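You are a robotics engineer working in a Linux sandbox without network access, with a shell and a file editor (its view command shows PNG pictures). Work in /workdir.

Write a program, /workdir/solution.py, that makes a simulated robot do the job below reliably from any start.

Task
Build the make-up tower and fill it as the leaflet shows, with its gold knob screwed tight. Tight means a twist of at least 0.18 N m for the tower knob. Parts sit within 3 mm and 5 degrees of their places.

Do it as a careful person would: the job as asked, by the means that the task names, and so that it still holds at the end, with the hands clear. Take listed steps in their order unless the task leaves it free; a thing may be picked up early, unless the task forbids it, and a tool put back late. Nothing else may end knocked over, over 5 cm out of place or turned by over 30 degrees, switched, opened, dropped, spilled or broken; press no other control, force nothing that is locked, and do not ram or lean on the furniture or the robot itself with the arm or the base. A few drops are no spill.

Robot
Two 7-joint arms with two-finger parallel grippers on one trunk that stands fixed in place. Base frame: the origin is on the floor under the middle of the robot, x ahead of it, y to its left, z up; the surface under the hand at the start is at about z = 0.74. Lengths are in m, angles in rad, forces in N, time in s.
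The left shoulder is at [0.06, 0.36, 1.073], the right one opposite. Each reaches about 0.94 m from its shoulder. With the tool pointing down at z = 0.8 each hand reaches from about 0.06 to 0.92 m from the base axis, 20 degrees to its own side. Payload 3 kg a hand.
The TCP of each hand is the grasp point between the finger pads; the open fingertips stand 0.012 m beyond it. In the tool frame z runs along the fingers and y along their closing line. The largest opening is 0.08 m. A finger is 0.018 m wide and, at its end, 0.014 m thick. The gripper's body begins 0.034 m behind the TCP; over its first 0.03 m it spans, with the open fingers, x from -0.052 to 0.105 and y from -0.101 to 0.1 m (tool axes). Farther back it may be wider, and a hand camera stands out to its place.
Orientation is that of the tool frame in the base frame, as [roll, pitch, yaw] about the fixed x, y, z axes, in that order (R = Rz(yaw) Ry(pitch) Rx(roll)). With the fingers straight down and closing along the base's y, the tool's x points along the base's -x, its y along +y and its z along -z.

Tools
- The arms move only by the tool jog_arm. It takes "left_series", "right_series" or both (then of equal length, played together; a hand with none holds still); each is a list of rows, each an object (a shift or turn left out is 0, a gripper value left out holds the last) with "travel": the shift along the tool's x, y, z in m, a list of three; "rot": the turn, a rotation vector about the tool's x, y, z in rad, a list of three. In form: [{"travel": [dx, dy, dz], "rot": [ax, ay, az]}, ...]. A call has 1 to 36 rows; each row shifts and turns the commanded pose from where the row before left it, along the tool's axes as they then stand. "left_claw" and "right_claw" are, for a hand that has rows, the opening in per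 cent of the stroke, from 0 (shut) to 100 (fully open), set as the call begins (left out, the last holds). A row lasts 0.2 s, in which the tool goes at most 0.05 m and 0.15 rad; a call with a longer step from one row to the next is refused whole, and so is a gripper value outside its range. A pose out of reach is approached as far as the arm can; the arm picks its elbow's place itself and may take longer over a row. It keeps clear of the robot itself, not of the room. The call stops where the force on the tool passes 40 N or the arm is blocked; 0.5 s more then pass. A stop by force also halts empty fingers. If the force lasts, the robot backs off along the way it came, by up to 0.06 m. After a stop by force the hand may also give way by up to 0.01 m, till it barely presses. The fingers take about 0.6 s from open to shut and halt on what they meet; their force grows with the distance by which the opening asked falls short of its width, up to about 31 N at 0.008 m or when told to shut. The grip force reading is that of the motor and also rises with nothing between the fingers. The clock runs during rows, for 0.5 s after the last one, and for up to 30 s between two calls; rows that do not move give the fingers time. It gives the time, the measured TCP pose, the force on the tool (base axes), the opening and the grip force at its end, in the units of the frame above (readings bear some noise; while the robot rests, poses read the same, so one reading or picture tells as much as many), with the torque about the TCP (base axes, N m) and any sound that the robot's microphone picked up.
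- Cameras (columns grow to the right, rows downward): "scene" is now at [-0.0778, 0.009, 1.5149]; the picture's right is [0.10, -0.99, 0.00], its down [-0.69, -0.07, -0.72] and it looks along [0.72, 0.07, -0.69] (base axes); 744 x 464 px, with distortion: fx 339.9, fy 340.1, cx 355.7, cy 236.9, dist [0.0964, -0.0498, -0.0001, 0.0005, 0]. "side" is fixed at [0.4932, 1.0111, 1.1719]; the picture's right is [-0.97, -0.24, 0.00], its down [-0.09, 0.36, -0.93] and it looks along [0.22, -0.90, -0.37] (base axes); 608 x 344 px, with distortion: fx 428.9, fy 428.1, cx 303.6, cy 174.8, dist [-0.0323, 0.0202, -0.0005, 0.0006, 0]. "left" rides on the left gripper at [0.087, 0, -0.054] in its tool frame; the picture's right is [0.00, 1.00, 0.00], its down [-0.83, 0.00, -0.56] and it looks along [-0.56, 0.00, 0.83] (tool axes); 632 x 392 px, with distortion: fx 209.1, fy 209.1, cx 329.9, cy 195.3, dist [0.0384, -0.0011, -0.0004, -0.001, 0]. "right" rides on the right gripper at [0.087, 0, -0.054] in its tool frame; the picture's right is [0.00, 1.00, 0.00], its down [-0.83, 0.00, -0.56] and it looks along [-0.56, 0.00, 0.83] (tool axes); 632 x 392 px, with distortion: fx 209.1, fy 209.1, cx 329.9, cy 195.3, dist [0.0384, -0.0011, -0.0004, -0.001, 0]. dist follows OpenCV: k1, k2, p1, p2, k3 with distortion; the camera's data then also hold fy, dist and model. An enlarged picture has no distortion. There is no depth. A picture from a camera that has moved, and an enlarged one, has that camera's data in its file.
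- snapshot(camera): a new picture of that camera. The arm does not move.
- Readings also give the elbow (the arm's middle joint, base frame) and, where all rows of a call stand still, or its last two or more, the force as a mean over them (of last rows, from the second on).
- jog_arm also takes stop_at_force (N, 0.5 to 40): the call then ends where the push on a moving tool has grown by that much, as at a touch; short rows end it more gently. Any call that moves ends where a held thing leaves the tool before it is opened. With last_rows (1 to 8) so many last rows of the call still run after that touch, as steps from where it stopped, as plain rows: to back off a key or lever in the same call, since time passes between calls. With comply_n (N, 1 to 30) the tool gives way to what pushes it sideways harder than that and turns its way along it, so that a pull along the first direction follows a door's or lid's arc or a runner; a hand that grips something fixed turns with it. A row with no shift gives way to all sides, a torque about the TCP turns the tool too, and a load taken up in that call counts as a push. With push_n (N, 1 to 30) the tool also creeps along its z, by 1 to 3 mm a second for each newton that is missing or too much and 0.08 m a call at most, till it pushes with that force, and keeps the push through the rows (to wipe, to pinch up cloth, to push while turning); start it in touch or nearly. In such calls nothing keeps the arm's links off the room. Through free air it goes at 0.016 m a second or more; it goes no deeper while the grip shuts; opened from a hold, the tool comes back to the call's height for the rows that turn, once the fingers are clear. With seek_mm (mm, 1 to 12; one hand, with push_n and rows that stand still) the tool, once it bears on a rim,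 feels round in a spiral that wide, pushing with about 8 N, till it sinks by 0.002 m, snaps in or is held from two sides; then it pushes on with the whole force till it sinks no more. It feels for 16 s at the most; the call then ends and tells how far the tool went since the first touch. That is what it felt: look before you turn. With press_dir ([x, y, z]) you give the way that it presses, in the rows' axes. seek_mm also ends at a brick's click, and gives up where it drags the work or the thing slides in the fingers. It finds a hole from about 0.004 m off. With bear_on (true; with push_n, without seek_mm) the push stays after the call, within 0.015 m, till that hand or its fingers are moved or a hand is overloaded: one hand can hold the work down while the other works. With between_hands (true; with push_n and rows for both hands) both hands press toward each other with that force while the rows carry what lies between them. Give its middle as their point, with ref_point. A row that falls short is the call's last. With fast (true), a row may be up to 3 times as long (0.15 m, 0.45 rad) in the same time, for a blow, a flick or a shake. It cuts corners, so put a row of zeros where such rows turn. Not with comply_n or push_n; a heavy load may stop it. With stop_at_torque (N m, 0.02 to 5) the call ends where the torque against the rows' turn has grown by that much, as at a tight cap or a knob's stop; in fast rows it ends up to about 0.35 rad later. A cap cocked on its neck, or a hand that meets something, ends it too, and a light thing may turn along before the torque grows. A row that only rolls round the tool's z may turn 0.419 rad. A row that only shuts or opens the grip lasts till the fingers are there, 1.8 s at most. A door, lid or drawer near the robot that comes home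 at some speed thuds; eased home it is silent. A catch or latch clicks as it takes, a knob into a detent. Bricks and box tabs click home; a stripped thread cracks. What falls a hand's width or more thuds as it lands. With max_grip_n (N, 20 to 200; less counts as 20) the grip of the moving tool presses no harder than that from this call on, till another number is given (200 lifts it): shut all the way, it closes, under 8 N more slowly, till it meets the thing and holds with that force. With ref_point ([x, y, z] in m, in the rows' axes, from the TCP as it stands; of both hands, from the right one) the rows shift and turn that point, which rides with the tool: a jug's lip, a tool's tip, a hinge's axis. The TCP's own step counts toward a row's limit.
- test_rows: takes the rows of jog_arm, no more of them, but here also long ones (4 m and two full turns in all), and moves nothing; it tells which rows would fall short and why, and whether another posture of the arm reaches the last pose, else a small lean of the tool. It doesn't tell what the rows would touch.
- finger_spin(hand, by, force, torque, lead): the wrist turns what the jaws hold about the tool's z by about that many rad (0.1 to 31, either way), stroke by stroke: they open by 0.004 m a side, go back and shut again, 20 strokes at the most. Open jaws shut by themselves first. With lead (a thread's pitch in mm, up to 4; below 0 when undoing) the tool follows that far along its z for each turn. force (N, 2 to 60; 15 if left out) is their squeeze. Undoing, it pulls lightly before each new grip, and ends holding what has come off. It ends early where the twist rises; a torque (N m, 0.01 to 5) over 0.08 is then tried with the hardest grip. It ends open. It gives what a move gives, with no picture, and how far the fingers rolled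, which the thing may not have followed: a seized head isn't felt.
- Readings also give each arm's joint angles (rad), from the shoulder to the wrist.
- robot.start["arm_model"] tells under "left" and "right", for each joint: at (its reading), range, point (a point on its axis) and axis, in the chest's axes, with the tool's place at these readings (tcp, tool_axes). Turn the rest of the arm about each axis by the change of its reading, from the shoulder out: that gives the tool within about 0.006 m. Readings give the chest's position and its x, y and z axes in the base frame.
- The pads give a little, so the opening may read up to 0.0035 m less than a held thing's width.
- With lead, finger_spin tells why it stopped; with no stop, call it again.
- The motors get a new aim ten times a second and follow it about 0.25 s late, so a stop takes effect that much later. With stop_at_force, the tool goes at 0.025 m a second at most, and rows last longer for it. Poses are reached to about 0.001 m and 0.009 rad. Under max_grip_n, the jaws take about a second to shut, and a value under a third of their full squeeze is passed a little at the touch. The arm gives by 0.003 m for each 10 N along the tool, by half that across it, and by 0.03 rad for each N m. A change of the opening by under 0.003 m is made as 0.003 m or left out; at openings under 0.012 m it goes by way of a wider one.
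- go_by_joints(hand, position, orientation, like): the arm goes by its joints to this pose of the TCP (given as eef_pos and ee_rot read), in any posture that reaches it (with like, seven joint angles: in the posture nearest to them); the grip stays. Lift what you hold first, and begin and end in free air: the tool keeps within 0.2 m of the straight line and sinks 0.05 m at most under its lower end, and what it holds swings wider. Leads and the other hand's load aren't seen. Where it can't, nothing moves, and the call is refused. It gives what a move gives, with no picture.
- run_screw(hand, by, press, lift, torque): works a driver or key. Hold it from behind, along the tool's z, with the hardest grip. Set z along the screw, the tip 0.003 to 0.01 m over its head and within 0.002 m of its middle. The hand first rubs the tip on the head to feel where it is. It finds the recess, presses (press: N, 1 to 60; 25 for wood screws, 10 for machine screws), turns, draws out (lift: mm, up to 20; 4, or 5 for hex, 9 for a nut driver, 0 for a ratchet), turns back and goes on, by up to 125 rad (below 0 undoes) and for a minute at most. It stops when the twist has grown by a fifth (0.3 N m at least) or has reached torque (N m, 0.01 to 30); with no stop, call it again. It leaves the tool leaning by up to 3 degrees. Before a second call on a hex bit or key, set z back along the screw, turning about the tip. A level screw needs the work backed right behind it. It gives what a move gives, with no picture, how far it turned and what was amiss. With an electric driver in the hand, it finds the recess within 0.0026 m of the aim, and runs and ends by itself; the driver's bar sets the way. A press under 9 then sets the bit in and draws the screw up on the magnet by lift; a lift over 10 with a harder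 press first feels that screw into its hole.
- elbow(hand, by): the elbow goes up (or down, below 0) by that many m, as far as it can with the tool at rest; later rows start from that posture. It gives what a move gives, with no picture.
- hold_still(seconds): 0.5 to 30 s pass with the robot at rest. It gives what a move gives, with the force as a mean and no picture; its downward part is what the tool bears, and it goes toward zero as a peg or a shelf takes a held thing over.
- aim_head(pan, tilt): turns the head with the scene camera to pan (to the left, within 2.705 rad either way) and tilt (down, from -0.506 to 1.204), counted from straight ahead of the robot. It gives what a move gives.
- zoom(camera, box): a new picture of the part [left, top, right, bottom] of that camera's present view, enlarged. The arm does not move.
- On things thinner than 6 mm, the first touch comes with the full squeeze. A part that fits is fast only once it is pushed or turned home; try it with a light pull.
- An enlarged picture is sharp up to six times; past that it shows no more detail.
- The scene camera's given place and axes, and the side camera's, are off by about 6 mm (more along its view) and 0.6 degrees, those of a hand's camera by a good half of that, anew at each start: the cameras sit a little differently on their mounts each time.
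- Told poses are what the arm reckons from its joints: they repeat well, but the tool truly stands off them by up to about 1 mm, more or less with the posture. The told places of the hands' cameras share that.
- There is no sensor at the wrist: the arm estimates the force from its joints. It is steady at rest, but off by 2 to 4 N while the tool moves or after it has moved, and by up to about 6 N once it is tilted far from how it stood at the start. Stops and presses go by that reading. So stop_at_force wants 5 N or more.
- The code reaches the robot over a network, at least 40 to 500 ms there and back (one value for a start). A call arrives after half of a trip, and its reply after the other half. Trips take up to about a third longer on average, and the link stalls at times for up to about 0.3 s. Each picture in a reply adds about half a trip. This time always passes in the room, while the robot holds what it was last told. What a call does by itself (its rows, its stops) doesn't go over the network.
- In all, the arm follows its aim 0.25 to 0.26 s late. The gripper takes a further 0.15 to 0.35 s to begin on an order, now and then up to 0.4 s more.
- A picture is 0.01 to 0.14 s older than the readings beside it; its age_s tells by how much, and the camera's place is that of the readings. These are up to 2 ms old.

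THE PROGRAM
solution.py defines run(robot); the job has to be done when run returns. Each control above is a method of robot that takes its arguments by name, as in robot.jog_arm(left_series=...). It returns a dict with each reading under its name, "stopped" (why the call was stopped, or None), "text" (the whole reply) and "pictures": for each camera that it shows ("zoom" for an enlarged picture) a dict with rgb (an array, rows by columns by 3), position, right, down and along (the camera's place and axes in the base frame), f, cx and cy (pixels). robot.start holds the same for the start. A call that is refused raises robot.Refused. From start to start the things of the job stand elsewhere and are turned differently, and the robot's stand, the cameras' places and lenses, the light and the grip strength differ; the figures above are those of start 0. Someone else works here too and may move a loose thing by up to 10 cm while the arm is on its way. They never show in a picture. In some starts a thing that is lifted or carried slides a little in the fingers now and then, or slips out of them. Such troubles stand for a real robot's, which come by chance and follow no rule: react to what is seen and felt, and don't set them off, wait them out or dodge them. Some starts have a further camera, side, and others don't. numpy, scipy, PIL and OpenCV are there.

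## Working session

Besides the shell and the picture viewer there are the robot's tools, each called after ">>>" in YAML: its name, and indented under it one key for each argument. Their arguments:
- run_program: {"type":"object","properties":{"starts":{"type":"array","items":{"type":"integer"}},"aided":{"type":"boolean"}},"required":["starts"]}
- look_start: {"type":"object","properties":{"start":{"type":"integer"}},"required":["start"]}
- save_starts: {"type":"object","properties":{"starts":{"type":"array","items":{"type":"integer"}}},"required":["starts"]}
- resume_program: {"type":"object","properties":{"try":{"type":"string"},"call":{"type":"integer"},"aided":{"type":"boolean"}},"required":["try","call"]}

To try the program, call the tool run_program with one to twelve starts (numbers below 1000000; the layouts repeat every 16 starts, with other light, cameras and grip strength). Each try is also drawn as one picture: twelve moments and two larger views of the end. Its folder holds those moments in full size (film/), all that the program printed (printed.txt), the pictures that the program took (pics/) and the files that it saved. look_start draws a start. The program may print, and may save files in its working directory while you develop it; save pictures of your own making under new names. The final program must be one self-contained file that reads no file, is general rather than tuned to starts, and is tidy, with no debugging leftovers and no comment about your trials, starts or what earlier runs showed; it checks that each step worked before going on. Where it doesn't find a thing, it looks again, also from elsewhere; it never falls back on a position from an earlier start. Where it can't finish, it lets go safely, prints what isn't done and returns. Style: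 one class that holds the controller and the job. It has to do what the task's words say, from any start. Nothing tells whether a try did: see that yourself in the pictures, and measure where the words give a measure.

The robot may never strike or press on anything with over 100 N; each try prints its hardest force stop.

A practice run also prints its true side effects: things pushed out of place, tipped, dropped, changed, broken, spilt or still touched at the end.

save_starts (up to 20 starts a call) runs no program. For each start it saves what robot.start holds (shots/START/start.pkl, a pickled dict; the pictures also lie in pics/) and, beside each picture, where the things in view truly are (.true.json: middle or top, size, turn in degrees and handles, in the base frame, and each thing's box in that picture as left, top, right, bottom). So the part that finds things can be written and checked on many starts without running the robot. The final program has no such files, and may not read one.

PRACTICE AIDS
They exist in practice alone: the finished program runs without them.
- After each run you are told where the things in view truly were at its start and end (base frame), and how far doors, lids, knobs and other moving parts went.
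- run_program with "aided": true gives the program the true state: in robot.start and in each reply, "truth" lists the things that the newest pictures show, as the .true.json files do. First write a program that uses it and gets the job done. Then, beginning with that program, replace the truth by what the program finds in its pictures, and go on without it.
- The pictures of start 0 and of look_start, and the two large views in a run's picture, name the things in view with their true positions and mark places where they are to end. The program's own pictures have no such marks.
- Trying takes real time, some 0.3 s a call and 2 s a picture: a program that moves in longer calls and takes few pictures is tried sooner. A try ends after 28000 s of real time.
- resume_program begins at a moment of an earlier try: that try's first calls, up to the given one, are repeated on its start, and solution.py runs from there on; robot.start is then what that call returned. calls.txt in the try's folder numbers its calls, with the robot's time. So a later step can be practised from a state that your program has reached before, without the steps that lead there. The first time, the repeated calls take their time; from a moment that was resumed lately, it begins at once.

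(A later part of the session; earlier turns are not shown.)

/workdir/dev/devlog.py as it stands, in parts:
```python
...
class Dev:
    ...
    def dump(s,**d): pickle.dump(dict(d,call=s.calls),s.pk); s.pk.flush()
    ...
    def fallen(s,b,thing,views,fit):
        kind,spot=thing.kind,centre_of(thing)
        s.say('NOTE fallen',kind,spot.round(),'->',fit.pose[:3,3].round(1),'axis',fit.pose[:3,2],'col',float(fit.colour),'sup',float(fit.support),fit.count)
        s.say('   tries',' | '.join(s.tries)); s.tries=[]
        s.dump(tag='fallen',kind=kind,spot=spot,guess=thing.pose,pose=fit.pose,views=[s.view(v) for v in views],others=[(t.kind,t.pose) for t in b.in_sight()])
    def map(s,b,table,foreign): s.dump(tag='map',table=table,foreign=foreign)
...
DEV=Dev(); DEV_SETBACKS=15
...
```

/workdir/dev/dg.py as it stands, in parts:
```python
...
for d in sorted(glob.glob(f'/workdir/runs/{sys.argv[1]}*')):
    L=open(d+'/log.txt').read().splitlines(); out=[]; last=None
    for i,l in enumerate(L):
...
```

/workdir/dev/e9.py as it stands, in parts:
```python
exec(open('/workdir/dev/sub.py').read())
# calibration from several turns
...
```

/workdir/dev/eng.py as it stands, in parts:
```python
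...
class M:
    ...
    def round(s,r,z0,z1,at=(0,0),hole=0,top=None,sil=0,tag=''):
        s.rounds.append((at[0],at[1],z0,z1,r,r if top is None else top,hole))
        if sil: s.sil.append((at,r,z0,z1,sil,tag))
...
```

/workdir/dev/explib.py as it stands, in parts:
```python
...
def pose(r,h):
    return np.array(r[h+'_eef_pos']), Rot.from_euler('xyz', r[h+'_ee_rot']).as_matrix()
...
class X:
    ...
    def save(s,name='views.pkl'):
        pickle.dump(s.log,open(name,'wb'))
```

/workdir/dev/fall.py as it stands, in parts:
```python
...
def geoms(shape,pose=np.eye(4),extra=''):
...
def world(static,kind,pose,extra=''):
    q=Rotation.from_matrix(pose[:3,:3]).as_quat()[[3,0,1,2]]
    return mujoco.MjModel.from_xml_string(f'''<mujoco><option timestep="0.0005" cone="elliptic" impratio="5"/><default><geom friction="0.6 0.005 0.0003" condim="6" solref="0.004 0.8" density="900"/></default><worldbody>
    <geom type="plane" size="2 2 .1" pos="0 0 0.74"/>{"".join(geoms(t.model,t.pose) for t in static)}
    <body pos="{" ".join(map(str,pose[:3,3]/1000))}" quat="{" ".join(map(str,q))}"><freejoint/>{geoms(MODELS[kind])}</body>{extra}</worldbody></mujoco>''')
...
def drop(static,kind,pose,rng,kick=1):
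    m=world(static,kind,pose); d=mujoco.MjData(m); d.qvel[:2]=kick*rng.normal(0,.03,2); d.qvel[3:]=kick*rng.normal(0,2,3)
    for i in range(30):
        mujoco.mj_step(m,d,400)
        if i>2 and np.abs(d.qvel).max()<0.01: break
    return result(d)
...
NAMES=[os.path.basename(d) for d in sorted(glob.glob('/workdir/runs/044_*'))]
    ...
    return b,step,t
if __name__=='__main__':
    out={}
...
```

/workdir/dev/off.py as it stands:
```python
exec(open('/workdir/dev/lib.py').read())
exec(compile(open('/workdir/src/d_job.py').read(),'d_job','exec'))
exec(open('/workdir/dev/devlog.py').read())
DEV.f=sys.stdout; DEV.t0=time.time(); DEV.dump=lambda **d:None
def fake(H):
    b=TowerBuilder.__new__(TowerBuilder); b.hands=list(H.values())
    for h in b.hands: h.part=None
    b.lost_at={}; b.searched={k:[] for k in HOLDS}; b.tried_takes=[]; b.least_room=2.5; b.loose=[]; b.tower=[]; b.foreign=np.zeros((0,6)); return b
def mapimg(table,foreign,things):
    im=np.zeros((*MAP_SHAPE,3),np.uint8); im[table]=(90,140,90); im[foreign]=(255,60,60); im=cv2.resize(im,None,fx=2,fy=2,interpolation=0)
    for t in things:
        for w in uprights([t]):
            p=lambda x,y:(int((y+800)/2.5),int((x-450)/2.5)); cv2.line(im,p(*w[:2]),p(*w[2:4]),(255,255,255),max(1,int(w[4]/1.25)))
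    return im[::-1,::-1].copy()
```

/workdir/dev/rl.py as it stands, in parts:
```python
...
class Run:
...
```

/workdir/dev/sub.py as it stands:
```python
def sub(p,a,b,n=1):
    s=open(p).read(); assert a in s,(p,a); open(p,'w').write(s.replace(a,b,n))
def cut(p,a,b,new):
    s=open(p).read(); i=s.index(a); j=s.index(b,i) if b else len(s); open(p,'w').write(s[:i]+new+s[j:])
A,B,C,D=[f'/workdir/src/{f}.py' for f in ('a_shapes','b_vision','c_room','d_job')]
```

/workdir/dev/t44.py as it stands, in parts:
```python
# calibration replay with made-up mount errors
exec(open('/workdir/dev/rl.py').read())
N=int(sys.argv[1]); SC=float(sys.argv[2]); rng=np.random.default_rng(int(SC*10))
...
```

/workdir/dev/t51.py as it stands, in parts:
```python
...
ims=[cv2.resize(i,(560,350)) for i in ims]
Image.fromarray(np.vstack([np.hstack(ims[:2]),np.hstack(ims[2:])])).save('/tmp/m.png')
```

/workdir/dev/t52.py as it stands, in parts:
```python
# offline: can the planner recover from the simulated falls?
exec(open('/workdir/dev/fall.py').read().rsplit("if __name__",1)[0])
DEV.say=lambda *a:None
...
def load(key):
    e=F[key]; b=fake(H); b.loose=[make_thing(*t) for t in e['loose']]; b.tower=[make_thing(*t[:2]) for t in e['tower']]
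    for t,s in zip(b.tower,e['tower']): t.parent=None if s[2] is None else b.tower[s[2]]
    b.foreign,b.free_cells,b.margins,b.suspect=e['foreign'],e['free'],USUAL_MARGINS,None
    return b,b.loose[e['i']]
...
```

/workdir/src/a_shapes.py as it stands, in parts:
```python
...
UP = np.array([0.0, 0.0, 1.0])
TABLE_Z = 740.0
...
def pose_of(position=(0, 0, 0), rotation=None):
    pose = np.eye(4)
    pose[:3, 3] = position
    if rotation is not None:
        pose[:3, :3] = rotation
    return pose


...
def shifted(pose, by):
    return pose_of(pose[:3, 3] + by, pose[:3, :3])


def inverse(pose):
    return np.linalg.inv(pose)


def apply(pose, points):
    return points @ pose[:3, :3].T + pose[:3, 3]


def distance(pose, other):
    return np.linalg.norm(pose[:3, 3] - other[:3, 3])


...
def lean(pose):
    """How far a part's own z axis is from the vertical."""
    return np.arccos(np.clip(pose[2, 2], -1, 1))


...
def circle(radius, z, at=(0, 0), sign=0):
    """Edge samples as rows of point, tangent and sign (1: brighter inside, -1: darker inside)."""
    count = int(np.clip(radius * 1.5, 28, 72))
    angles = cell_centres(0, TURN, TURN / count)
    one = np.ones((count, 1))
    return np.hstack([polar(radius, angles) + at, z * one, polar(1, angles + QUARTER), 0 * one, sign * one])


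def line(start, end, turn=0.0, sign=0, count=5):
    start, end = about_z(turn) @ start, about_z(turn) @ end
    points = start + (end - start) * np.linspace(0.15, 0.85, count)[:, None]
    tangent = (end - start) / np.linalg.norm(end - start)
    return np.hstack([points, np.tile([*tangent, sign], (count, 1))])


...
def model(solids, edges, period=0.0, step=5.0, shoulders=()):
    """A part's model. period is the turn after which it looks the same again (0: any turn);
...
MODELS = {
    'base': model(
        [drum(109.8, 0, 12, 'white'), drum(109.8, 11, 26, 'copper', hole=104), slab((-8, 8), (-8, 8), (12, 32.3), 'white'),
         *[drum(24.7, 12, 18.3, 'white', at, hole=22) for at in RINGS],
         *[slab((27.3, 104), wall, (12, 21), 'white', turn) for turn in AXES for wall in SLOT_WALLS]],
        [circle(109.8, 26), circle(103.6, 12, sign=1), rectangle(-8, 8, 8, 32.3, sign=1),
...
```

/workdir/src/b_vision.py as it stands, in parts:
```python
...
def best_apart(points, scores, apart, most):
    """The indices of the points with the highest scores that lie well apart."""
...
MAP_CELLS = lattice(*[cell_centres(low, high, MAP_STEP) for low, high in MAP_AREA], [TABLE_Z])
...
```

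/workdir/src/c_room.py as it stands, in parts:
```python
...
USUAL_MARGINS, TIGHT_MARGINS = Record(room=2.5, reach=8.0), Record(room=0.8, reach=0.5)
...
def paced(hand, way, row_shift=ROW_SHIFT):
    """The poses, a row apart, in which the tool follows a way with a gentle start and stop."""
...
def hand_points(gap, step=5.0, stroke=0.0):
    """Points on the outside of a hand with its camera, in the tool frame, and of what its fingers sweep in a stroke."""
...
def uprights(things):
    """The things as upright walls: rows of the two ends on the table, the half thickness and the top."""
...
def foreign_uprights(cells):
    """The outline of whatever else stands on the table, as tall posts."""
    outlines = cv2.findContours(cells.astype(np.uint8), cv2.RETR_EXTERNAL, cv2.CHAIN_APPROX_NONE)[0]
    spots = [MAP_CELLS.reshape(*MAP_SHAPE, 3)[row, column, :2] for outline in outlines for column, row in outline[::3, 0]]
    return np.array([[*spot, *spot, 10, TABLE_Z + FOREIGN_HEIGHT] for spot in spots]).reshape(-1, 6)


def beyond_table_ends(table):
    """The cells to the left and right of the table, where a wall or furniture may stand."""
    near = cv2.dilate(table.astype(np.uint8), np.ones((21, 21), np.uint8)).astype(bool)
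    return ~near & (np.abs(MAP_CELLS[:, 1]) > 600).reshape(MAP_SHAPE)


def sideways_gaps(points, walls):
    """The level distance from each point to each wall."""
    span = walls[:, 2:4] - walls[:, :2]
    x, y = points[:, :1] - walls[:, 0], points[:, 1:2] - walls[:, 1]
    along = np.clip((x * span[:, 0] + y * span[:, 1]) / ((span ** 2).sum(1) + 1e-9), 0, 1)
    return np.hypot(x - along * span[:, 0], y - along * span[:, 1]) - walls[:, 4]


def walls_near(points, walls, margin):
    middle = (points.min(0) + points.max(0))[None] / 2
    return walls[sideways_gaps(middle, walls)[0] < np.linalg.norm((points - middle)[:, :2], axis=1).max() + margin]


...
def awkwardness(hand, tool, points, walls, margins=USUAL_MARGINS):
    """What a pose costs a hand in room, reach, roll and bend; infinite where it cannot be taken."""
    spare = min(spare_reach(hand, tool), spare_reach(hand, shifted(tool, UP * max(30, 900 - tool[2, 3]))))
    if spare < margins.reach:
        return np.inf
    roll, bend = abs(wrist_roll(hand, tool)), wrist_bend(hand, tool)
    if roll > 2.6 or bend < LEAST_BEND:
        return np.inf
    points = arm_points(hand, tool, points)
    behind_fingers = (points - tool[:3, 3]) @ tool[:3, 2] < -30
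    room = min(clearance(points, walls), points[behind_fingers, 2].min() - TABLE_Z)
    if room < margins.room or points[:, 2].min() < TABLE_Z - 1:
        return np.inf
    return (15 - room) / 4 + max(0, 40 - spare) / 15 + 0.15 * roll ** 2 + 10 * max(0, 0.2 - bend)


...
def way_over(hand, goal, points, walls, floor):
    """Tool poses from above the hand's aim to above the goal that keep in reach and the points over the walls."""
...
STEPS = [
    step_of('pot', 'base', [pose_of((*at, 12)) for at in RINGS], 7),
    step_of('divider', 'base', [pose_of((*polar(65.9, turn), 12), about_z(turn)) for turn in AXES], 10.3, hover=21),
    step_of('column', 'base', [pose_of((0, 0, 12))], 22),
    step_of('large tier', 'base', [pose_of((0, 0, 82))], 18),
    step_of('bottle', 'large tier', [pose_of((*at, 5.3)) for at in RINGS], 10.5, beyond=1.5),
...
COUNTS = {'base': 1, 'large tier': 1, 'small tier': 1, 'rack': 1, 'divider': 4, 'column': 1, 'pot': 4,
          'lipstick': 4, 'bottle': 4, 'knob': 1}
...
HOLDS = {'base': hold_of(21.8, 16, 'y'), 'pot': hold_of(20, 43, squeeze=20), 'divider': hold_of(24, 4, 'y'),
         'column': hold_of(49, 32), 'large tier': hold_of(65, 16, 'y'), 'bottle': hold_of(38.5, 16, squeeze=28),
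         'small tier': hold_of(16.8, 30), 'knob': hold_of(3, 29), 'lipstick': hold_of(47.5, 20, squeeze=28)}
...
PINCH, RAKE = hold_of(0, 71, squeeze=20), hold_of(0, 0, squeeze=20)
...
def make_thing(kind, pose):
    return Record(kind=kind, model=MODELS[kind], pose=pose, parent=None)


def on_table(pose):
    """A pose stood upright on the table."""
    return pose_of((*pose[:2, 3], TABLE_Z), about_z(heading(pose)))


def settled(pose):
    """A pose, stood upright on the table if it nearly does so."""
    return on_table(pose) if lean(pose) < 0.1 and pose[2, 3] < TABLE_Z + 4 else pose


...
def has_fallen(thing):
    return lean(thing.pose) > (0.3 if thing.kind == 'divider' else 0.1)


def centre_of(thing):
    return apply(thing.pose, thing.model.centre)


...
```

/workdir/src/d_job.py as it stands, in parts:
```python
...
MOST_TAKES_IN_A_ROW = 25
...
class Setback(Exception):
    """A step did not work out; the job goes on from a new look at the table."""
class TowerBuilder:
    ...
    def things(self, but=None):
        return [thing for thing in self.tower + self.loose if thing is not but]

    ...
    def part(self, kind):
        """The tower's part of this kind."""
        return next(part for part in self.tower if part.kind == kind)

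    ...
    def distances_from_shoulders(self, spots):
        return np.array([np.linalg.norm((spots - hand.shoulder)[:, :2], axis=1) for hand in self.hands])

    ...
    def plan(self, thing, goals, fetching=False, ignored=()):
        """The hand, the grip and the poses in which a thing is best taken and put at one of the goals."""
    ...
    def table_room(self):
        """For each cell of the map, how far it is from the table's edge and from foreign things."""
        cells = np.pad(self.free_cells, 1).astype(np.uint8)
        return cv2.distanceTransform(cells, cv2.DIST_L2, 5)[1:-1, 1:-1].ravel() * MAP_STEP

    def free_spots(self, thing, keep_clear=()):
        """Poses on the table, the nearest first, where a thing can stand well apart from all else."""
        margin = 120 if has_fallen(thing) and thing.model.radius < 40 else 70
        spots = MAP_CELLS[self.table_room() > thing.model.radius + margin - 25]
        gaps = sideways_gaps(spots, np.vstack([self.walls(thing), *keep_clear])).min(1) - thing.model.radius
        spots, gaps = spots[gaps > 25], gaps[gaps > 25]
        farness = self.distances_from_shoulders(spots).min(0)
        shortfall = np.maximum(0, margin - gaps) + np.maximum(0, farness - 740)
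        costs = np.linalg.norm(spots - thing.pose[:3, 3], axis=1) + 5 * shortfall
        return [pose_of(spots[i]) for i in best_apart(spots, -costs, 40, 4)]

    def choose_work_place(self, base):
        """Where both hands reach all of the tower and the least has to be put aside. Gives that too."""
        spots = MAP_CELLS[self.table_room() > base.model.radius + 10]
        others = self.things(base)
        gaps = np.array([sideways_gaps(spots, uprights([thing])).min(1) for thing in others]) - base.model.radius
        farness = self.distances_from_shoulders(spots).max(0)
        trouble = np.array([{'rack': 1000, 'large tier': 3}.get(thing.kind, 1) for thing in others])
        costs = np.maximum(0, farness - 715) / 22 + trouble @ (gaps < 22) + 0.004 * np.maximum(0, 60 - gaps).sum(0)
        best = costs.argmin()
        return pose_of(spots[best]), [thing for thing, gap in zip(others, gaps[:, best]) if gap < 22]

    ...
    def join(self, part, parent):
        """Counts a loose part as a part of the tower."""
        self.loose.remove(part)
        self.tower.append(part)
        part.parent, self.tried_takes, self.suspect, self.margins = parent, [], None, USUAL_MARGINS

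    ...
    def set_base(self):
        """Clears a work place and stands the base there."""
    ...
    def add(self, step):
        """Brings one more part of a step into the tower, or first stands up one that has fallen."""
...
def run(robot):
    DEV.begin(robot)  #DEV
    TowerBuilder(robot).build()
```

```bash
cd /workdir && cat > dev/t54.py <<'E'
exec(open('/workdir/dev/rl.py').read())
n=0;rows=[]
names=[os.path.basename(d) for d in sorted(glob.glob('/workdir/runs/0*'))]
names=[x for x in names if x[:3] in('020','023','028','030','032','033','044')]
for name in names:
    try: r=Run(name)
    except Exception: continue
    log=open(r.d+'/log.txt').read().splitlines()
    sb=[l for l in log if 'SETBACK' in l]; st=[e for e in r.L if e['tag']=='state']
    for l,e in zip(sb,st):
        if 'slipped' in l and e['tower'] and 'hands' in e:
            h='left' if ' jog l' in log[log.index(l)-1] else 'right'
            tool=e['hands'][h=='right'][0]; rel=tool[:3,3]-e['tower'][0][1][:3,3]
            rows.append((l.split(' the ')[1].split(' has')[0],round(np.hypot(*rel[:2])),round(rel[2]),name[4:]))
print(len(names),'tries',len(rows),'slips')
for k in HOLDS: print(k,sorted([r[1:3] for r in rows if r[0]==k]))
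E
python dev/t54.py; tail -22 /tmp/t52_a.txt | grep -v " ok "
```

```text
66 tries 61 slips
base []
pot [(53, 146), (59, 146), (65, 115), (66, 66), (66, 146), (66, 146), (110, 146), (156, 148), (166, 146), (200, 146), (290, 148), (494, 123), (516, 121), (526, 146)]
divider [(35, 151), (66, 73), (90, 150), (217, 150), (227, 150), (257, 150), (331, 149), (364, 96), (375, 91), (405, 122), (443, 93), (468, 150), (495, 119)]
column [(130, 178), (176, 175), (236, 113), (328, 177), (372, 127)]
large tier [(273, 141)]
bottle [(172, 141), (191, 120), (217, 105), (282, 103), (284, 136), (297, 144), (337, 89), (362, 111), (447, 123), (515, 133)]
small tier [(270, 114), (321, 112), (400, 144), (410, 72)]
knob [(171, 137), (338, 89), (396, 99), (463, 83), (499, 103)]
lipstick [(147, 114), (155, 82), (295, 123), (305, 139), (345, 111), (353, 119), (403, 128), (514, 136), (548, 133)]
('knob', 8) OFF 
('knob', 10) OFF 
('knob', 12) OFF 
('knob', 13) FAIL [166.   8.  12.] 0.00 there is no way to t 11s
('knob', 15) OFF 
('knob', 17) OFF 
('knob', 21) OFF 
('knob', 7) FAIL [149.  18.  15.] 1.57 SLOW 150s
('knob', 27) OFF 
('knob', 29) OFF 
```

```bash
cd /workdir && tail -32 /tmp/t52_a.txt | grep lipstick | grep -v " ok "; pkill -f t52.py; cat > dev/t55.py <<'E'
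exec(open('/workdir/dev/t52.py').read().rsplit("if __name__",1)[0])
calls=[]; _c=clearance
def clearance(p,w,most=15.):
    calls.append((p,w)); return _c(p,w,most)
rng=np.random.default_rng(0); S=[]
for key in [('divider',9),('bottle',7),('divider',16),('knob',7),('pot',2)]:
    b,t=load(key); calls=[]; t0=time.time(); b.plan(t,b.free_spots(t),True); print(key,len(calls),round(time.time()-t0,1))
    S+=[calls[i] for i in rng.permutation(len(calls))[:300]]
pickle.dump(S,open('/tmp/S.pkl','wb'))
E
OMP_NUM_THREADS=1 python dev/t55.py; cat > dev/t56.py <<'E'
exec(open('/workdir/dev/off.py').read())
S=pickle.load(open('/tmp/S.pkl','rb'))
def bench(f,name):
    t=time.time(); r=np.array([f(p,w) for p,w in S]); print(name,round((time.time()-t)/len(S)*1000,2),'ms'); return r
r0=bench(clearance,'old'); print(np.mean(r0<2.5),np.mean(r0==15),len(S[0][0]))
def c2(points,walls,most=15.):
    # cells
    walls=walls_near(points,walls[walls[:,5]>points[:,2].min()-most],most)
    if not len(walls): return most
    n=len(points)//24*24; P=np.vstack([points,points[-(24-len(points)%24):]]).reshape(-1,24,3)
    lo,hi=P.min(1),P.max(1); mid=(lo+hi)/2
    near=(sideways_gaps(mid,walls)<np.hypot(*(hi-mid)[:,:2].T)[:,None]+most)&(lo[:,2:]<walls[:,5]+most)
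    points,walls=P[near.any(1)].reshape(-1,3),walls[near.any(0)]
    beside, above = sideways_gaps(points, walls), points[:, 2:] - walls[:, 5]
    return np.where((beside > 0) & (above > 0), np.hypot(beside, above), np.maximum(beside, above)).min(initial=most)
print(np.abs(bench(c2,'c2')-r0).max())
def sg(points, walls):
    span = walls[:, 2:4] - walls[:, :2]
    x, y = points[:, :1] - walls[:, 0], points[:, 1:2] - walls[:, 1]
    along = np.clip((x * span[:, 0] + y * span[:, 1]) / ((span ** 2).sum(1) + 1e-9), 0, 1)
    return np.sqrt((x - along * span[:, 0])**2+(y - along * span[:, 1])**2) - walls[:, 4]
sideways_gaps=sg
bench(clearance,'old sqrt'); bench(c2,'c2 sqrt')
def c3(points,walls,most=15.):
    walls = walls_near(points, walls[walls[:, 5] > points[:, 2].min() - most], most)
    if not len(walls): return most
    points = points[points[:, 2] < walls[:, 5].max() + most]
    beside, above = sideways_gaps(points, walls), points[:, 2:] - walls[:, 5]
    near=np.maximum(beside,above)<most
    beside,above=beside[near],above[near]
    return np.where((beside > 0) & (above > 0), np.hypot(beside, above), np.maximum(beside, above)).min(initial=most)
print(np.abs(bench(c3,'c3')-r0).max())
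E
OMP_NUM_THREADS=1 python dev/t56.py
```

```text
('divider', 9) 1260 5.0
('bottle', 7) 554 7.3
('divider', 16) 455 2.1
('knob', 7) 732 10.7
('pot', 2) 3340 11.3
old 6.31 ms
0.854 0.026 2306
c2 4.23 ms
0.0
old sqrt 4.66 ms
c2 sqrt 3.15 ms
c3 2.99 ms
1.4210854715202004e-14
```

```bash
cd /workdir && python - <<'E'
exec(open('dev/sub.py').read())
sub(C,"    return np.hypot(x - along * span[:, 0], y - along * span[:, 1]) - walls[:, 4]","    return np.sqrt((x - along * span[:, 0]) ** 2 + (y - along * span[:, 1]) ** 2) - walls[:, 4]")
sub(C,"""    return np.where((beside > 0) & (above > 0), np.hypot(beside, above), np.maximum(beside, above)).min(initial=most)
""","""    gaps = np.maximum(beside, above)
    diagonal = (gaps < most) & (beside > 0) & (above > 0)
    gaps[diagonal] = np.hypot(beside[diagonal], above[diagonal])
    return gaps.min(initial=most)
""")
cut(C,"    behind_fingers = (points","    return (15 - room) / 4",'''    if points[:, 2].min() < TABLE_Z - 1 or clearance(points[::17], walls) < margins.room:
        return np.inf
    behind_fingers = (points - tool[:3, 3]) @ tool[:3, 2] < -30
    room = min(clearance(points, walls), points[behind_fingers, 2].min() - TABLE_Z)
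    if room < margins.room:
        return np.inf
''')
E
cat > dev/t57.py <<'E'
exec(open('/workdir/dev/t52.py').read().rsplit("if __name__",1)[0])
import cProfile,pstats
def go():
  for key in [('divider',9),('bottle',7),('divider',16),('knob',7),('pot',2)]:
    b,t=load(key); t0=time.time(); p=b.plan(t,b.free_spots(t),True); print(key,p.cost,round(time.time()-t0,1))
go()
cProfile.run("go()",'/tmp/prof'); pstats.Stats('/tmp/prof').sort_stats('cumtime').print_stats(18)
E
OMP_NUM_THREADS=1 python dev/t57.py | cut -c1-130
```

```text
('divider', 9) 43.16128875419407 1.8
('bottle', 7) inf 1.0
('divider', 16) inf 0.9
('knob', 7) inf 1.1
('pot', 2) 32.82436788360548 5.5
('divider', 9) 43.16128875419407 2.0
('bottle', 7) inf 1.3
('divider', 16) inf 1.1
('knob', 7) inf 1.4
('pot', 2) 32.82436788360548 6.6
Sat Jan  2 03:05:38 2027    /tmp/prof

         5604051 function calls in 12.320 seconds

   Ordered by: cumulative time
   List reduced from 182 to 18 due to restriction <18>

   ncalls  tottime  percall  cumtime  percall filename:lineno(function)
        1    0.003    0.003   12.320   12.320 {built-in method builtins.exec}
        1    0.000    0.000   12.316   12.316 <string>:1(<module>)
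        1    0.041    0.041   12.316   12.316 /workdir/dev/t57.py:3(go)
        5    0.083    0.017   11.110    2.222 d_job:473(plan)
    25228    0.257    0.000    6.471    0.000 c_room:188(awkwardness)
     7551    0.733    0.000    4.182    0.001 c_room:168(clearance)
    21952    0.034    0.000    3.797    0.000 d_job:498(trouble)
    15107    3.378    0.000    3.605    0.000 c_room:155(sideways_gaps)
        5    0.015    0.003    3.317    0.663 c_room:472(fallen_options)
     3276    0.024    0.000    2.875    0.001 c_room:428(righting_trouble)
    11362    0.817    0.000    2.821    0.000 c_room:409(settings_down)
   210389    0.120    0.000    1.318    0.000 a_shapes:36(rotation_of)
        5    0.008    0.002    1.164    0.233 d_job:509(free_spots)
     7551    0.120    0.000    1.151    0.000 c_room:163(walls_near)
   210389    1.082    0.000    1.082    0.000 {Rodrigues}
   156735    0.057    0.000    1.018    0.000 a_shapes:44(about_z)
        5    0.006    0.001    0.978    0.196 c_room:460(dragging_options)
    76032    0.596    0.000    0.881    0.000 c_room:21(wrist_of)
```

```bash
cd /workdir && cat > dev/fall2.py <<'E'
# own drop simulation along the planned carrying paths, with the loose neighbours free to topple
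exec(open('/workdir/dev/fall.py').read().rsplit("if __name__",1)[0])
DEV.say=lambda *a:None
def body(t):
    q=Rotation.from_matrix(t.pose[:3,:3]).as_quat()[[3,0,1,2]]
    return f'<body pos="{" ".join(map(str,t.pose[:3,3]/1000))}" quat="{" ".join(map(str,q))}"><freejoint/>{geoms(t.model)}</body>'
def snap(b): return dict(loose=[(x.kind,x.pose.copy()) for x in b.loose],tower=[(x.kind,x.pose.copy(),x.parent and b.tower.index(x.parent)) for x in b.tower],foreign=b.foreign,free=b.free_cells)
def drop_all(e,i,pose,rng):
    L=[make_thing(*t) for t in e['loose']]; T=[make_thing(*t[:2]) for t in e['tower']]; t=L[i]; t.pose=pose
    near=[x for x in L+T if x is not t and distance(x.pose,pose)<380]
    free=[x for x in near if x in L and x.kind in('pot','bottle','lipstick','knob','column') and distance(x.pose,pose)<260]
    for x in free: x.pose=on_table(x.pose)
    m=world([x for x in near if x not in free],t.kind,pose,''.join(map(body,free))); d=mujoco.MjData(m); d.qvel[:2]=rng.normal(0,.03,2); d.qvel[3:6]=rng.normal(0,2,3)
    for k in range(25):
        mujoco.mj_step(m,d,400)
        if k>2 and np.abs(d.qvel).max()<0.02: break
    for k,x in enumerate([t]+free):
        q=d.qpos[7*k:7*k+7]; x.pose=settled(pose_of(q[:3]*1000,Rotation.from_quat(q[[4,5,6,3]]).as_matrix()))
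    return dict(e,loose=[(x.kind,x.pose) for x in L],i=i)
def layout(name):
    rng=np.random.default_rng(int(name.split('start')[1])); out={}
    r=Run(name); b=fake(r.H); e=[e for e in r.L if e['tag']=='survey'][0]; m=[e for e in r.L if e['tag']=='map'][0]
    b.loose=[make_thing(*t) for t in e['loose']]; b.table=m['table']; b.free_cells=m['table']&~m['foreign']; b.foreign=foreign_uprights(m['foreign']|beyond_table_ends(m['table']))
    b.margins=USUAL_MARGINS
    def carry(p): p.thing.pose=p.put
    def pick(p):
        h,t=p.hand,p.thing; b.cur=t; h.aim=p.take@p.grip; g=inverse(p.grip)
        pts=np.vstack([hand_points(p.hold.width,12),apply(g,t.model.hull),apply(g,t.model.skin[:,:3])])
        floor=TABLE_Z+12+max(MODELS[k].height for k in HOLDS if sum(x.kind==k for x in b.tower)<COUNTS[k])
        way=way_over(h,p.put@p.grip,pts,b.walls(t),floor); rows=paced(h,[h.aim,way[0]],12)+paced(h,way,12)
        if t.kind not in('pot','divider'): rows=[x for x in rows if distance(x,pose_of([*b.tower[0].pose[:2,3],x[2,3]]))>130] or rows[:5]
        for k in range(2 if t.kind in ('divider','column','small tier','knob') else 1):
            out[t.kind,f'{name[9:]}.{len(out)}']=drop_all(snap(b),b.loose.index(t),rows[rng.integers(2,len(rows))]@g,rng)
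    def put(hand,goal,step): b.cur.pose=goal; b.join(b.cur,b.part(step.parent))
    b.carry_to_table=carry; b.pick=pick; b.put_in_tower=put
    try:
        b.set_base()
        while step:=next(filter(b.open_places,STEPS),None): b.add(step)
    except Setback as ex: print(name,ex)
    print(name,len(out),flush=True); return out
if __name__=='__main__':
    from multiprocessing import Pool
    names=NAMES+[f'033_start{n}' for n in (91,92,93)]+['032_start74']; out={}
    with Pool(2) as p:
        for o in p.imap(layout,names): out.update(o)
    pickle.dump(out,open('/workdir/dev/falls2.pkl','wb'))
E
OMP_NUM_THREADS=1 OPENBLAS_NUM_THREADS=1 timeout 575 python dev/fall2.py
```

```text
044_start101 27
044_start100 27
044_start102 27
044_start103 27
044_start105 27
044_start104 27
044_start94 27
044_start95 27
044_start97 27
044_start96 27
044_start98 27
044_start99 27
033_start91 27
033_start92 27
033_start93 27
032_start74 27
```

```bash
cd /workdir && cat > dev/t52.py <<'E'
# offline: can the planner recover from the simulated falls?
exec(open('/workdir/dev/fall.py').read().rsplit("if __name__",1)[0])
import signal
DEV.say=lambda *a:None
F=pickle.load(open('/workdir/dev/'+os.environ.get('FALLS','falls2')+'.pkl','rb')); H=Run(NAMES[0]).H
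def load(key):
    e=F[key]; b=fake(H); b.loose=[make_thing(*t) for t in e['loose']]; b.tower=[make_thing(*t[:2]) for t in e['tower']]
    for t,s in zip(b.tower,e['tower']): t.parent=None if s[2] is None else b.tower[s[2]]
    b.foreign,b.free_cells,b.margins,b.suspect=e['foreign'],e['free'],USUAL_MARGINS,None
    return b,b.loose[e['i']]
def on_map(b,t):
    x,y,z=centre_of(t); xs=MAP_CELLS[b.free_cells.ravel()]; return z>TABLE_Z+30 or x>np.percentile(xs[:,0],.3) and x<1100 and abs(y)<700
def sim(key):
    b,t=load(key); out=[]; t0=time.time(); fallen=[x for x in b.loose if has_fallen(x) or x is t]
    rel=inverse(b.tower[0].pose)@t.pose; head=f'{len(fallen)} {centre_of(t).round()} r{np.hypot(*apply(rel,t.model.centre)[:2]):.0f} {lean(t.pose):.2f} '
    if not all(on_map(b,x) for x in fallen): return key,'OFF',head
    def tag(p,s):
        out.append(p.thing.kind[:3]+('*' if p.thing in fallen else '')+s+('!' if b.margins is TIGHT_MARGINS else '')+('DRAG' if p.hold in (PINCH,RAKE) else ''))
        if os.environ.get('V'): print(out[-1],p.hand.name,p.hold.flat,p.hold.height,p.hold.width,round(p.cost,1),'take',p.take[:3,3].round(),p.take[:3,2].round(2),'put',p.put[:3,3].round(),p.put[:3,2].round(2),'toolz',(p.take@p.grip)[:3,2].round(2),flush=True)
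        if len(b.tried_takes)>=MOST_TAKES_IN_A_ROW: raise Setback('loop')
        b.tried_takes.append((p.hand,p.take@p.grip))
    def carry(p):
        tag(p,'>'); p.thing.pose=settled(p.put)
        if p.thing in b.tower: b.tower.remove(p.thing); b.loose.append(p.thing); out.append('OUT'); fallen.append(p.thing)
        elif has_fallen(p.thing):
            near=[x for x in b.things(p.thing) if distance(x.pose,p.put)<250] if p.hold in (PINCH,RAKE) else []
            p.thing.pose=settled(drop(near,p.thing.kind,shifted(p.put,UP*.5),np.random.default_rng(0),0))
            if not on_map(b,p.thing): raise Setback('pushed off')
    def pick(p): tag(p,''); b.cur=p.thing
    def put(hand,goal,step): b.cur.pose=goal; b.join(b.cur,b.part(step.parent))
    b.carry_to_table=carry; b.pick=pick; b.put_in_tower=put; b.examine_anew=lambda t:None
    res='ok'
    def alarm(*a): raise Setback('SLOW')
    signal.signal(signal.SIGALRM,alarm); signal.alarm(int(os.environ.get('LIM',200)))
    try:
        while any(x not in b.tower for x in fallen) and (step:=next(filter(b.open_places,STEPS),None)): b.add(step)
    except Setback as ex: res='FAIL'; out.append(str(ex)[:36])
    signal.alarm(0)
    return key,res,head+' '.join(x for x in out if len(x)>3)+f' {time.time()-t0:.0f}s'
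if __name__=='__main__':
    from multiprocessing import Pool
    keys=[k for k in F if len(sys.argv)<2 or k[0] in sys.argv or f'{k[0]}:{k[1]}' in sys.argv or str(k[1]) in sys.argv]
    with Pool(2) as p:
        for l in p.imap_unordered(sim,keys): print(*l,flush=True)
E
(OMP_NUM_THREADS=1 OPENBLAS_NUM_THREADS=1 python dev/t52.py > /tmp/t52_b.txt 2>&1 &) ; sleep 570; wc -l /tmp/t52_b.txt; grep -v " ok " /tmp/t52_b.txt
```

```text
431 /tmp/t52_b.txt
('pot', '101.3') FAIL 1 [944. -23. 761.] r282 1.55 there is no way to take the pot to i 21s
('pot', '105.3') FAIL 1 [853. 187. 761.] r254 1.55 pot*>DRAG there is no way to take the pot to i 23s
('small tier', '96.19') FAIL 2 [ 628. -178.  764.] r237 3.14 there is no way to take the small ti 2s
('small tier', '96.20') FAIL 1 [ 663. -254.  764.] r312 3.14 there is no way to take the small ti 2s
('lipstick', '98.25') OFF 1 [536. -93. 750.] r185 1.57 
('divider', '99.9') FAIL 1 [630.  65. 781.] r84 0.34 there is no way to take the divider  18s
('small tier', '99.19') FAIL 1 [ 707. -160.  764.] r157 3.13 there is no way to take the small ti 2s
('small tier', '99.20') FAIL 1 [ 840. -123.  764.] r204 3.14 there is no way to take the small ti 6s
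('bottle', '93.18') FAIL 1 [ 897. -271.  753.] r387 1.57 there is no way to take the bottle t 9s
```

```bash
cd /workdir && sleep 30; wc -l /tmp/t52_b.txt; tail -1 /tmp/t52_b.txt; awk 'NF>16' /tmp/t52_b.txt | cut -c1-220; grep -c DRAG /tmp/t52_b.txt; grep -c '!' /tmp/t52_b.txt; grep "small tier" /tmp/t52_b.txt | cut -c1-100
```

```text
431 /tmp/t52_b.txt
('lipstick', '74.26') ok 1 [ 600. -257.  775.] r239 0.00 lip* 0s
('divider', '100.4') ok 1 [675.  27. 782.] r18 1.71 pot>! pot>! div*>! pot*! pot* div*> div* 4s
('pot', '101.3') FAIL 1 [944. -23. 761.] r282 1.55 there is no way to take the pot to i 21s
('column', '104.12') ok 2 [ 674. -295.  756.] r312 1.57 col*> col*> col* bot*> bot*> bot* 5s
('pot', '105.3') FAIL 1 [853. 187. 761.] r254 1.55 pot*>DRAG there is no way to take the pot to i 23s
('divider', '105.5') ok 1 [672.  67. 763.] r60 1.57 pot>! pot>! div*>! pot*! pot* div*> div* 23s
('small tier', '96.19') FAIL 2 [ 628. -178.  764.] r237 3.14 there is no way to take the small ti 2s
('small tier', '96.20') FAIL 1 [ 663. -254.  764.] r312 3.14 there is no way to take the small ti 2s
('divider', '98.10') ok 1 [595.  -3. 780.] r85 2.19 div*> div*> div*> div*> div*> div*> div*> div*> div*> div*> div*> div*> div*> div*> div* 38s
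('bottle', '97.15') ok 1 [ 713. -228.  753.] r215 1.57 bot*> bot*> bot*> bot*> bot*> bot*> bot*> bot*> bot*> bot*> bot*> bot*> bot*> bot* 127s
('divider', '99.9') FAIL 1 [630.  65. 781.] r84 0.34 there is no way to take the divider  18s
('small tier', '99.19') FAIL 1 [ 707. -160.  764.] r157 3.13 there is no way to take the small ti 2s
('small tier', '99.20') FAIL 1 [ 840. -123.  764.] r204 3.14 there is no way to take the small ti 6s
('small tier', '91.19') ok 2 [ 732. -163.  759.] r198 0.26 sma*> sma* lip> lip*> lip*> lip* 4s
('small tier', '91.20') ok 2 [ 717. -166.  761.] r196 0.30 sma*> sma* lip> lip*> lip*> lip* 4s
('divider', '91.9') ok 1 [723.  19. 763.] r60 1.57 pot>! pot>! div*>! pot*! pot* div*> div* 24s
('pot', '92.1') ok 2 [546. 119. 761.] r169 1.55 pot*> pot* lip> lip> lip*> lip*> lip* 7s
('column', '93.12') ok 2 [ 665. -149.  756.] r181 1.57 lip> col*> col*> col* bot*> bot*> bot* 5s
('bottle', '93.18') FAIL 1 [ 897. -271.  753.] r387 1.57 there is no way to take the bottle t 9s
('column', '74.12') ok 2 [ 624. -224.  756.] r200 1.57 col*> col*> col* lip*> lip*> lip* 5s
5
12
('small tier', '100.19') ok 1 [ 815. -228.  746.] r304 0.00 sma* 0s
('small tier', '100.20') ok 1 [ 809. -222.  746.] r296 0.00 sma* 0s
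('small tier', '101.19') ok 1 [ 792. -182.  746.] r221 0.00 sma* 0s
('small tier', '101.20') ok 1 [ 854. -253.  746.] r315 0.00 sma* 0s
('small tier', '102.19') ok 1 [ 891. -143.  746.] r292 0.00 sma* 0s
('small tier', '102.20') ok 1 [ 881. -138.  746.] r281 0.00 sma* 0s
('small tier', '103.19') ok 1 [ 879. -105.  746.] r297 0.00 sma* 0s
('small tier', '103.20') ok 1 [ 873. -106.  746.] r292 0.00 sma* 0s
('small tier', '104.19') ok 1 [ 662. -370.  746.] r388 0.00 sma* 0s
('small tier', '104.20') ok 1 [ 662. -338.  746.] r356 0.00 sma* 0s
('small tier', '105.19') ok 1 [ 812. -226.  746.] r272 0.00 sma* 0s
('small tier', '105.20') ok 1 [ 808. -232.  746.] r275 0.00 sma* 0s
('small tier', '94.19') ok 1 [ 882. -279.  746.] r319 0.00 sma* 0s
('small tier', '94.20') ok 1 [ 876. -278.  746.] r316 0.00 sma* 0s
('small tier', '95.19') ok 1 [ 808. -141.  746.] r199 0.00 sma* 0s
('small tier', '95.20') ok 1 [ 831. -171.  746.] r237 0.00 sma* 0s
('small tier', '96.19') FAIL 2 [ 628. -178.  764.] r237 3.14 there is no way to take the small ti 2s
('small tier', '96.20') FAIL 1 [ 663. -254.  764.] r312 3.14 there is no way to take the small ti 2s
('small tier', '97.19') ok 1 [ 673. -326.  746.] r309 0.00 sma* 0s
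('small tier', '97.20') ok 1 [ 694. -377.  746.] r360 0.00 sma* 0s
('small tier', '98.19') ok 1 [ 874. -171.  746.] r286 0.00 sma* 0s
('small tier', '98.20') ok 1 [ 828. -120.  746.] r218 0.00 sma* 0s
('small tier', '99.19') FAIL 1 [ 707. -160.  764.] r157 3.13 there is no way to take the small ti 2s
('small tier', '99.20') FAIL 1 [ 840. -123.  764.] r204 3.14 there is no way to take the small ti 6s
('small tier', '91.19') ok 2 [ 732. -163.  759.] r198 0.26 sma*> sma* lip> lip*> lip*> lip* 4s
('small tier', '91.20') ok 2 [ 717. -166.  761.] r196 0.30 sma*> sma* lip> lip*> lip*> lip* 4s
('small tier', '92.19') ok 1 [ 821. -148.  746.] r215 0.00 sma* 0s
('small tier', '92.20') ok 1 [ 790. -154.  746.] r200 0.00 sma* 0s
('small tier', '93.19') ok 1 [ 785. -152.  746.] r224 0.00 sma* 0s
('small tier', '93.20') ok 1 [ 815. -198.  746.] r279 0.00 sma* 0s
('small tier', '74.19') ok 1 [ 869. -302.  746.] r327 0.00 sma* 0s
('small tier', '74.20') ok 1 [ 856. -280.  746.] r302 0.00 sma* 0s
```

```bash
cd /workdir && cat /tmp/t52_b.txt | wc -l; ps aux | grep -c "t52.py"; tail -2 /tmp/t52_b.txt; V=1 LIM=70 OMP_NUM_THREADS=1 OPENBLAS_NUM_THREADS=1 python dev/t52.py 98.10 | cut -c1-200;  V=1 LIM=50 OMP_NUM_THREADS=1 OPENBLAS_NUM_THREADS=1 python dev/t52.py 97.15 | cut -c1-200
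cat > dev/t58.py <<'E'
exec(open('/workdir/dev/t52.py').read().rsplit("if __name__",1)[0])
ims=[]
for key in [k for a in sys.argv[1:] for k in F if str(k[1])==a or f'{k[0]}:{k[1]}'==a]:
    b,t=load(key); im=np.zeros((620,1400,3),np.uint8); p=lambda x,y:(int(700-y),int(1120-x))
    for c in MAP_CELLS[b.free_cells.ravel()]: cv2.circle(im,p(*c[:2]),3,(50,90,50),-1)
    for w in b.foreign: cv2.circle(im,p(*w[:2]),10,(255,60,60),-1)
    for x in b.things():
        for w in uprights([x]): cv2.line(im,p(*w[:2]),p(*w[2:4]),(255,255,0) if x is t else (int(min(255,(w[5]-700)*1.5)),)*3,max(1,int(w[4]*2)))
    for s in b.free_spots(t): cv2.circle(im,p(*s[:2,3]),5,(0,200,255),-1)
    cv2.putText(im,str(key),(20,40),0,1.3,(255,255,255),2); ims.append(cv2.resize(im,None,fx=.45,fy=.45,interpolation=cv2.INTER_AREA))
if len(ims)%2: ims.append(0*ims[0])
Image.fromarray(np.vstack([np.hstack(ims[i:i+2]) for i in range(0,len(ims),2)])).save('/tmp/m.png')
E
python dev/t58.py 98.10 97.15 101.3 105.3 93.18 99.9
```

```text
431
4
('lipstick', '74.25') ok 1 [ 726. -318.  775.] r289 0.00 lip* 0s
('lipstick', '74.26') ok 1 [ 600. -257.  775.] r239 0.00 lip* 0s
div*> right x 8 70 38.2 take [610.   7. 792.] [-0.68 -0.45 -0.58] put [ 681. -478.  755.] [-0.37 -0.88 -0.3 ] toolz [ 0.61 -0.38 -0.7 ]
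div*> right x 20 70 28.3 take [ 681. -476.  742.] [-0.38 -0.92  0.  ] put [ 768. -482.  742.] [-0.71 -0.71 -0.  ] toolz [ 0.  0. -1.]
div*> right x 20 70 28.3 take [ 768. -482.  742.] [-0.71 -0.71  0.  ] put [ 768. -482.  742.] [-0.71 -0.71  0.  ] toolz [ 0.  0. -1.]
div*> right x 20 70 28.7 take [ 768. -482.  742.] [-0.71 -0.71  0.  ] put [ 727. -483.  755.] [-0.68 -0.68 -0.3 ] toolz [-0.21 -0.21 -0.96]
div*> right x 20 70 28.3 take [ 729. -481.  742.] [-0.71 -0.71  0.  ] put [ 728. -482.  742.] [-0.71 -0.71 -0.  ] toolz [ 0.  0. -1.]
div*> right x 20 70 28.8 take [ 728. -482.  742.] [-0.71 -0.71  0.  ] put [ 686. -438.  755.] [-0.37 -0.88 -0.3 ] toolz [-0.21 -0.21 -0.96]
div*> right x 20 70 28.4 take [ 686. -436.  742.] [-0.38 -0.92  0.  ] put [ 686. -437.  742.] [-0.38 -0.92 -0.  ] toolz [ 0.  0. -1.]
div*> right x 20 70 28.8 take [ 686. -437.  742.] [-0.38 -0.92  0.  ] put [ 761. -478.  755.] [-0.37 -0.88 -0.3 ] toolz [-0.11 -0.27 -0.96]
div*> right x 20 70 28.4 take [ 761. -476.  742.] [-0.38 -0.92  0.  ] put [ 761. -477.  742.] [-0.38 -0.92  0.  ] toolz [ 0.  0. -1.]
div*> right x 20 70 28.8 take [ 761. -477.  742.] [-0.38 -0.92  0.  ] put [ 721. -478.  755.] [-0.37 -0.88 -0.3 ] toolz [-0.11 -0.27 -0.96]
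div*> right x 20 70 28.5 take [ 721. -476.  742.] [-0.38 -0.92  0.  ] put [ 721. -477.  742.] [-0.38 -0.92  0.  ] toolz [ 0.  0. -1.]
div*> right x 32 70 28.8 take [ 721. -477.  742.] [-0.38 -0.92  0.  ] put [ 727. -483.  755.] [-0.68 -0.68 -0.3 ] toolz [-0.11 -0.27 -0.96]
div*> right x 20 70 29.0 take [ 729. -481.  742.] [-0.71 -0.71  0.  ] put [ 678. -436.  742.] [-0.   -0.96  0.3 ] toolz [ 0.21  0.21 -0.96]
div*> right x 32 70 13.1 take [ 678. -437.  742.] [-0. -1.  0.] put [ 692. -422.  740.] [ 0. -0.  1.] toolz [ 0.    0.48 -0.88]
div* right y 24 4 5.4 take [ 692. -422.  740.] [0. 0. 1.] put [607.  33. 752.] [0. 0. 1.] toolz [ 0.  0. -1.]
('divider', '98.10') ok 1 [595.  -3. 780.] r85 2.19 div*> div*> div*> div*> div*> div*> div*> div*> div*> div*> div*> div*> div*> div*> div* 37s
bot*> right None 32 27 29.1 take [ 690. -237.  753.] [ 0.94  0.34 -0.  ] put [ 749. -279.  763.] [-0.68  0.68 -0.3 ] toolz [ 0.19  0.07 -0.98]
bot*> right None 48 16 27.7 take [ 753. -283.  753.] [-0.71  0.71 -0.  ] put [ 750. -285.  753.] [-0.71  0.71  0.  ] toolz [ 0.07 -0.07 -1.  ]
bot*> right None 48 16 28.1 take [ 750. -285.  753.] [-0.71  0.71 -0.  ] put [ 750. -285.  753.] [-0.71  0.71  0.  ] toolz [ 0.07 -0.07 -1.  ]
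bot*> right None 22 27 29.1 take [ 750. -285.  753.] [-0.71  0.71 -0.  ] put [ 750. -285.  753.] [-0.71  0.71 -0.  ] toolz [ 0.28 -0.28 -0.92]
bot*> right None 48 16 30.6 take [ 750. -285.  753.] [-0.71  0.71 -0.  ] put [ 750. -285.  753.] [-0.71  0.71 -0.  ] toolz [-0.14  0.14 -0.98]
('bottle', '97.15') FAIL 1 [ 713. -228.  753.] r215 1.57 bot*> bot*> bot*> bot*> bot*> SLOW 50s
```

View /tmp/m.png

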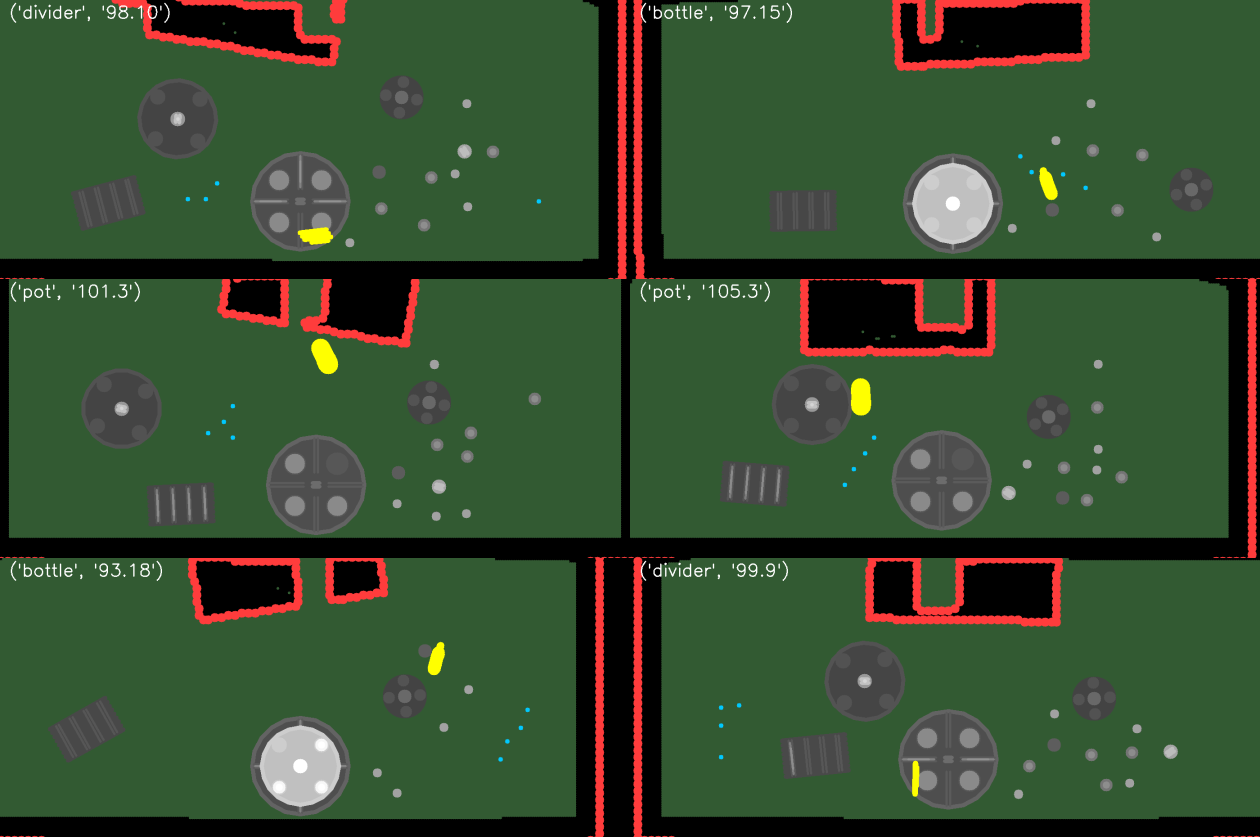

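```bash
cd /workdir && pkill -f t52.py; python - <<'E'
import pickle,re
F=pickle.load(open('dev/falls2.pkl','rb')); s=open('/tmp/t52_b.txt').read(); print([k for k in F if str(k) not in s])
exec(open('dev/sub.py').read())
cut(D,"    def free_spots(self","    def choose_work_place",'''    def free_spots(self, thing, keep_clear=()):
        """Poses on the table, a few near ones for each hand, where a thing can stand well apart
        from all else. Standing up one that has fallen takes more room and more reach to spare."""
        margin, farthest, weight = (120, 670, 10) if has_fallen(thing) and thing.model.radius < 40 else (70, 740, 5)
        spots = MAP_CELLS[self.table_room() > thing.model.radius + margin - 25]
        gaps = sideways_gaps(spots, np.vstack([self.walls(thing), *keep_clear])).min(1) - thing.model.radius
        spots, gaps = spots[gaps > 25], gaps[gaps > 25]
        shortfalls = np.maximum(0, margin - gaps) + np.maximum(0, self.distances_from_shoulders(spots) - farthest)
        costs = np.linalg.norm(spots - thing.pose[:3, 3], axis=1) + weight * shortfalls
        return [pose_of(spots[i]) for hand_costs in costs for i in best_apart(spots, -hand_costs, margin / 1.5, 3)]

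''')
E
grep -n "def best_apart" -A14 src/b_vision.py; grep -n "FETCHING_HOLDS" src/*
```

```text
[]
375:def best_apart(points, scores, apart, most):
376-    """The indices of the points with the highest scores that lie well apart."""
377-    scores, best = np.array(scores, float), []
378-    while len(best) < most and np.isfinite(scores).any():
379-        best.append(scores.argmax())
380-        scores[np.linalg.norm(points - points[best[-1]], axis=1) < apart] = -np.inf
381-    return best
382-
383-
384-SEARCH_AREA = ((500, 1030), (-720, 780))
385-
386-
387-def likely_places(shape, stances, views, masks, most):
388-    """Poses where a standing part may be, the likeliest first. stances are its poses at the origin."""
389-    step = 8.0 if shape.radius > 60 else 4.0
src/c_room.py:263:FETCHING_HOLDS = {'small tier': hold_of(6.5, 26, at=CUPS[0]), 'large tier': hold_of(7.5, 33.4, at=RINGS[0]),
src/c_room.py:372:    if fetching and thing.kind in FETCHING_HOLDS:
src/c_room.py:373:        holds.append((FETCHING_HOLDS[thing.kind], 6))
```

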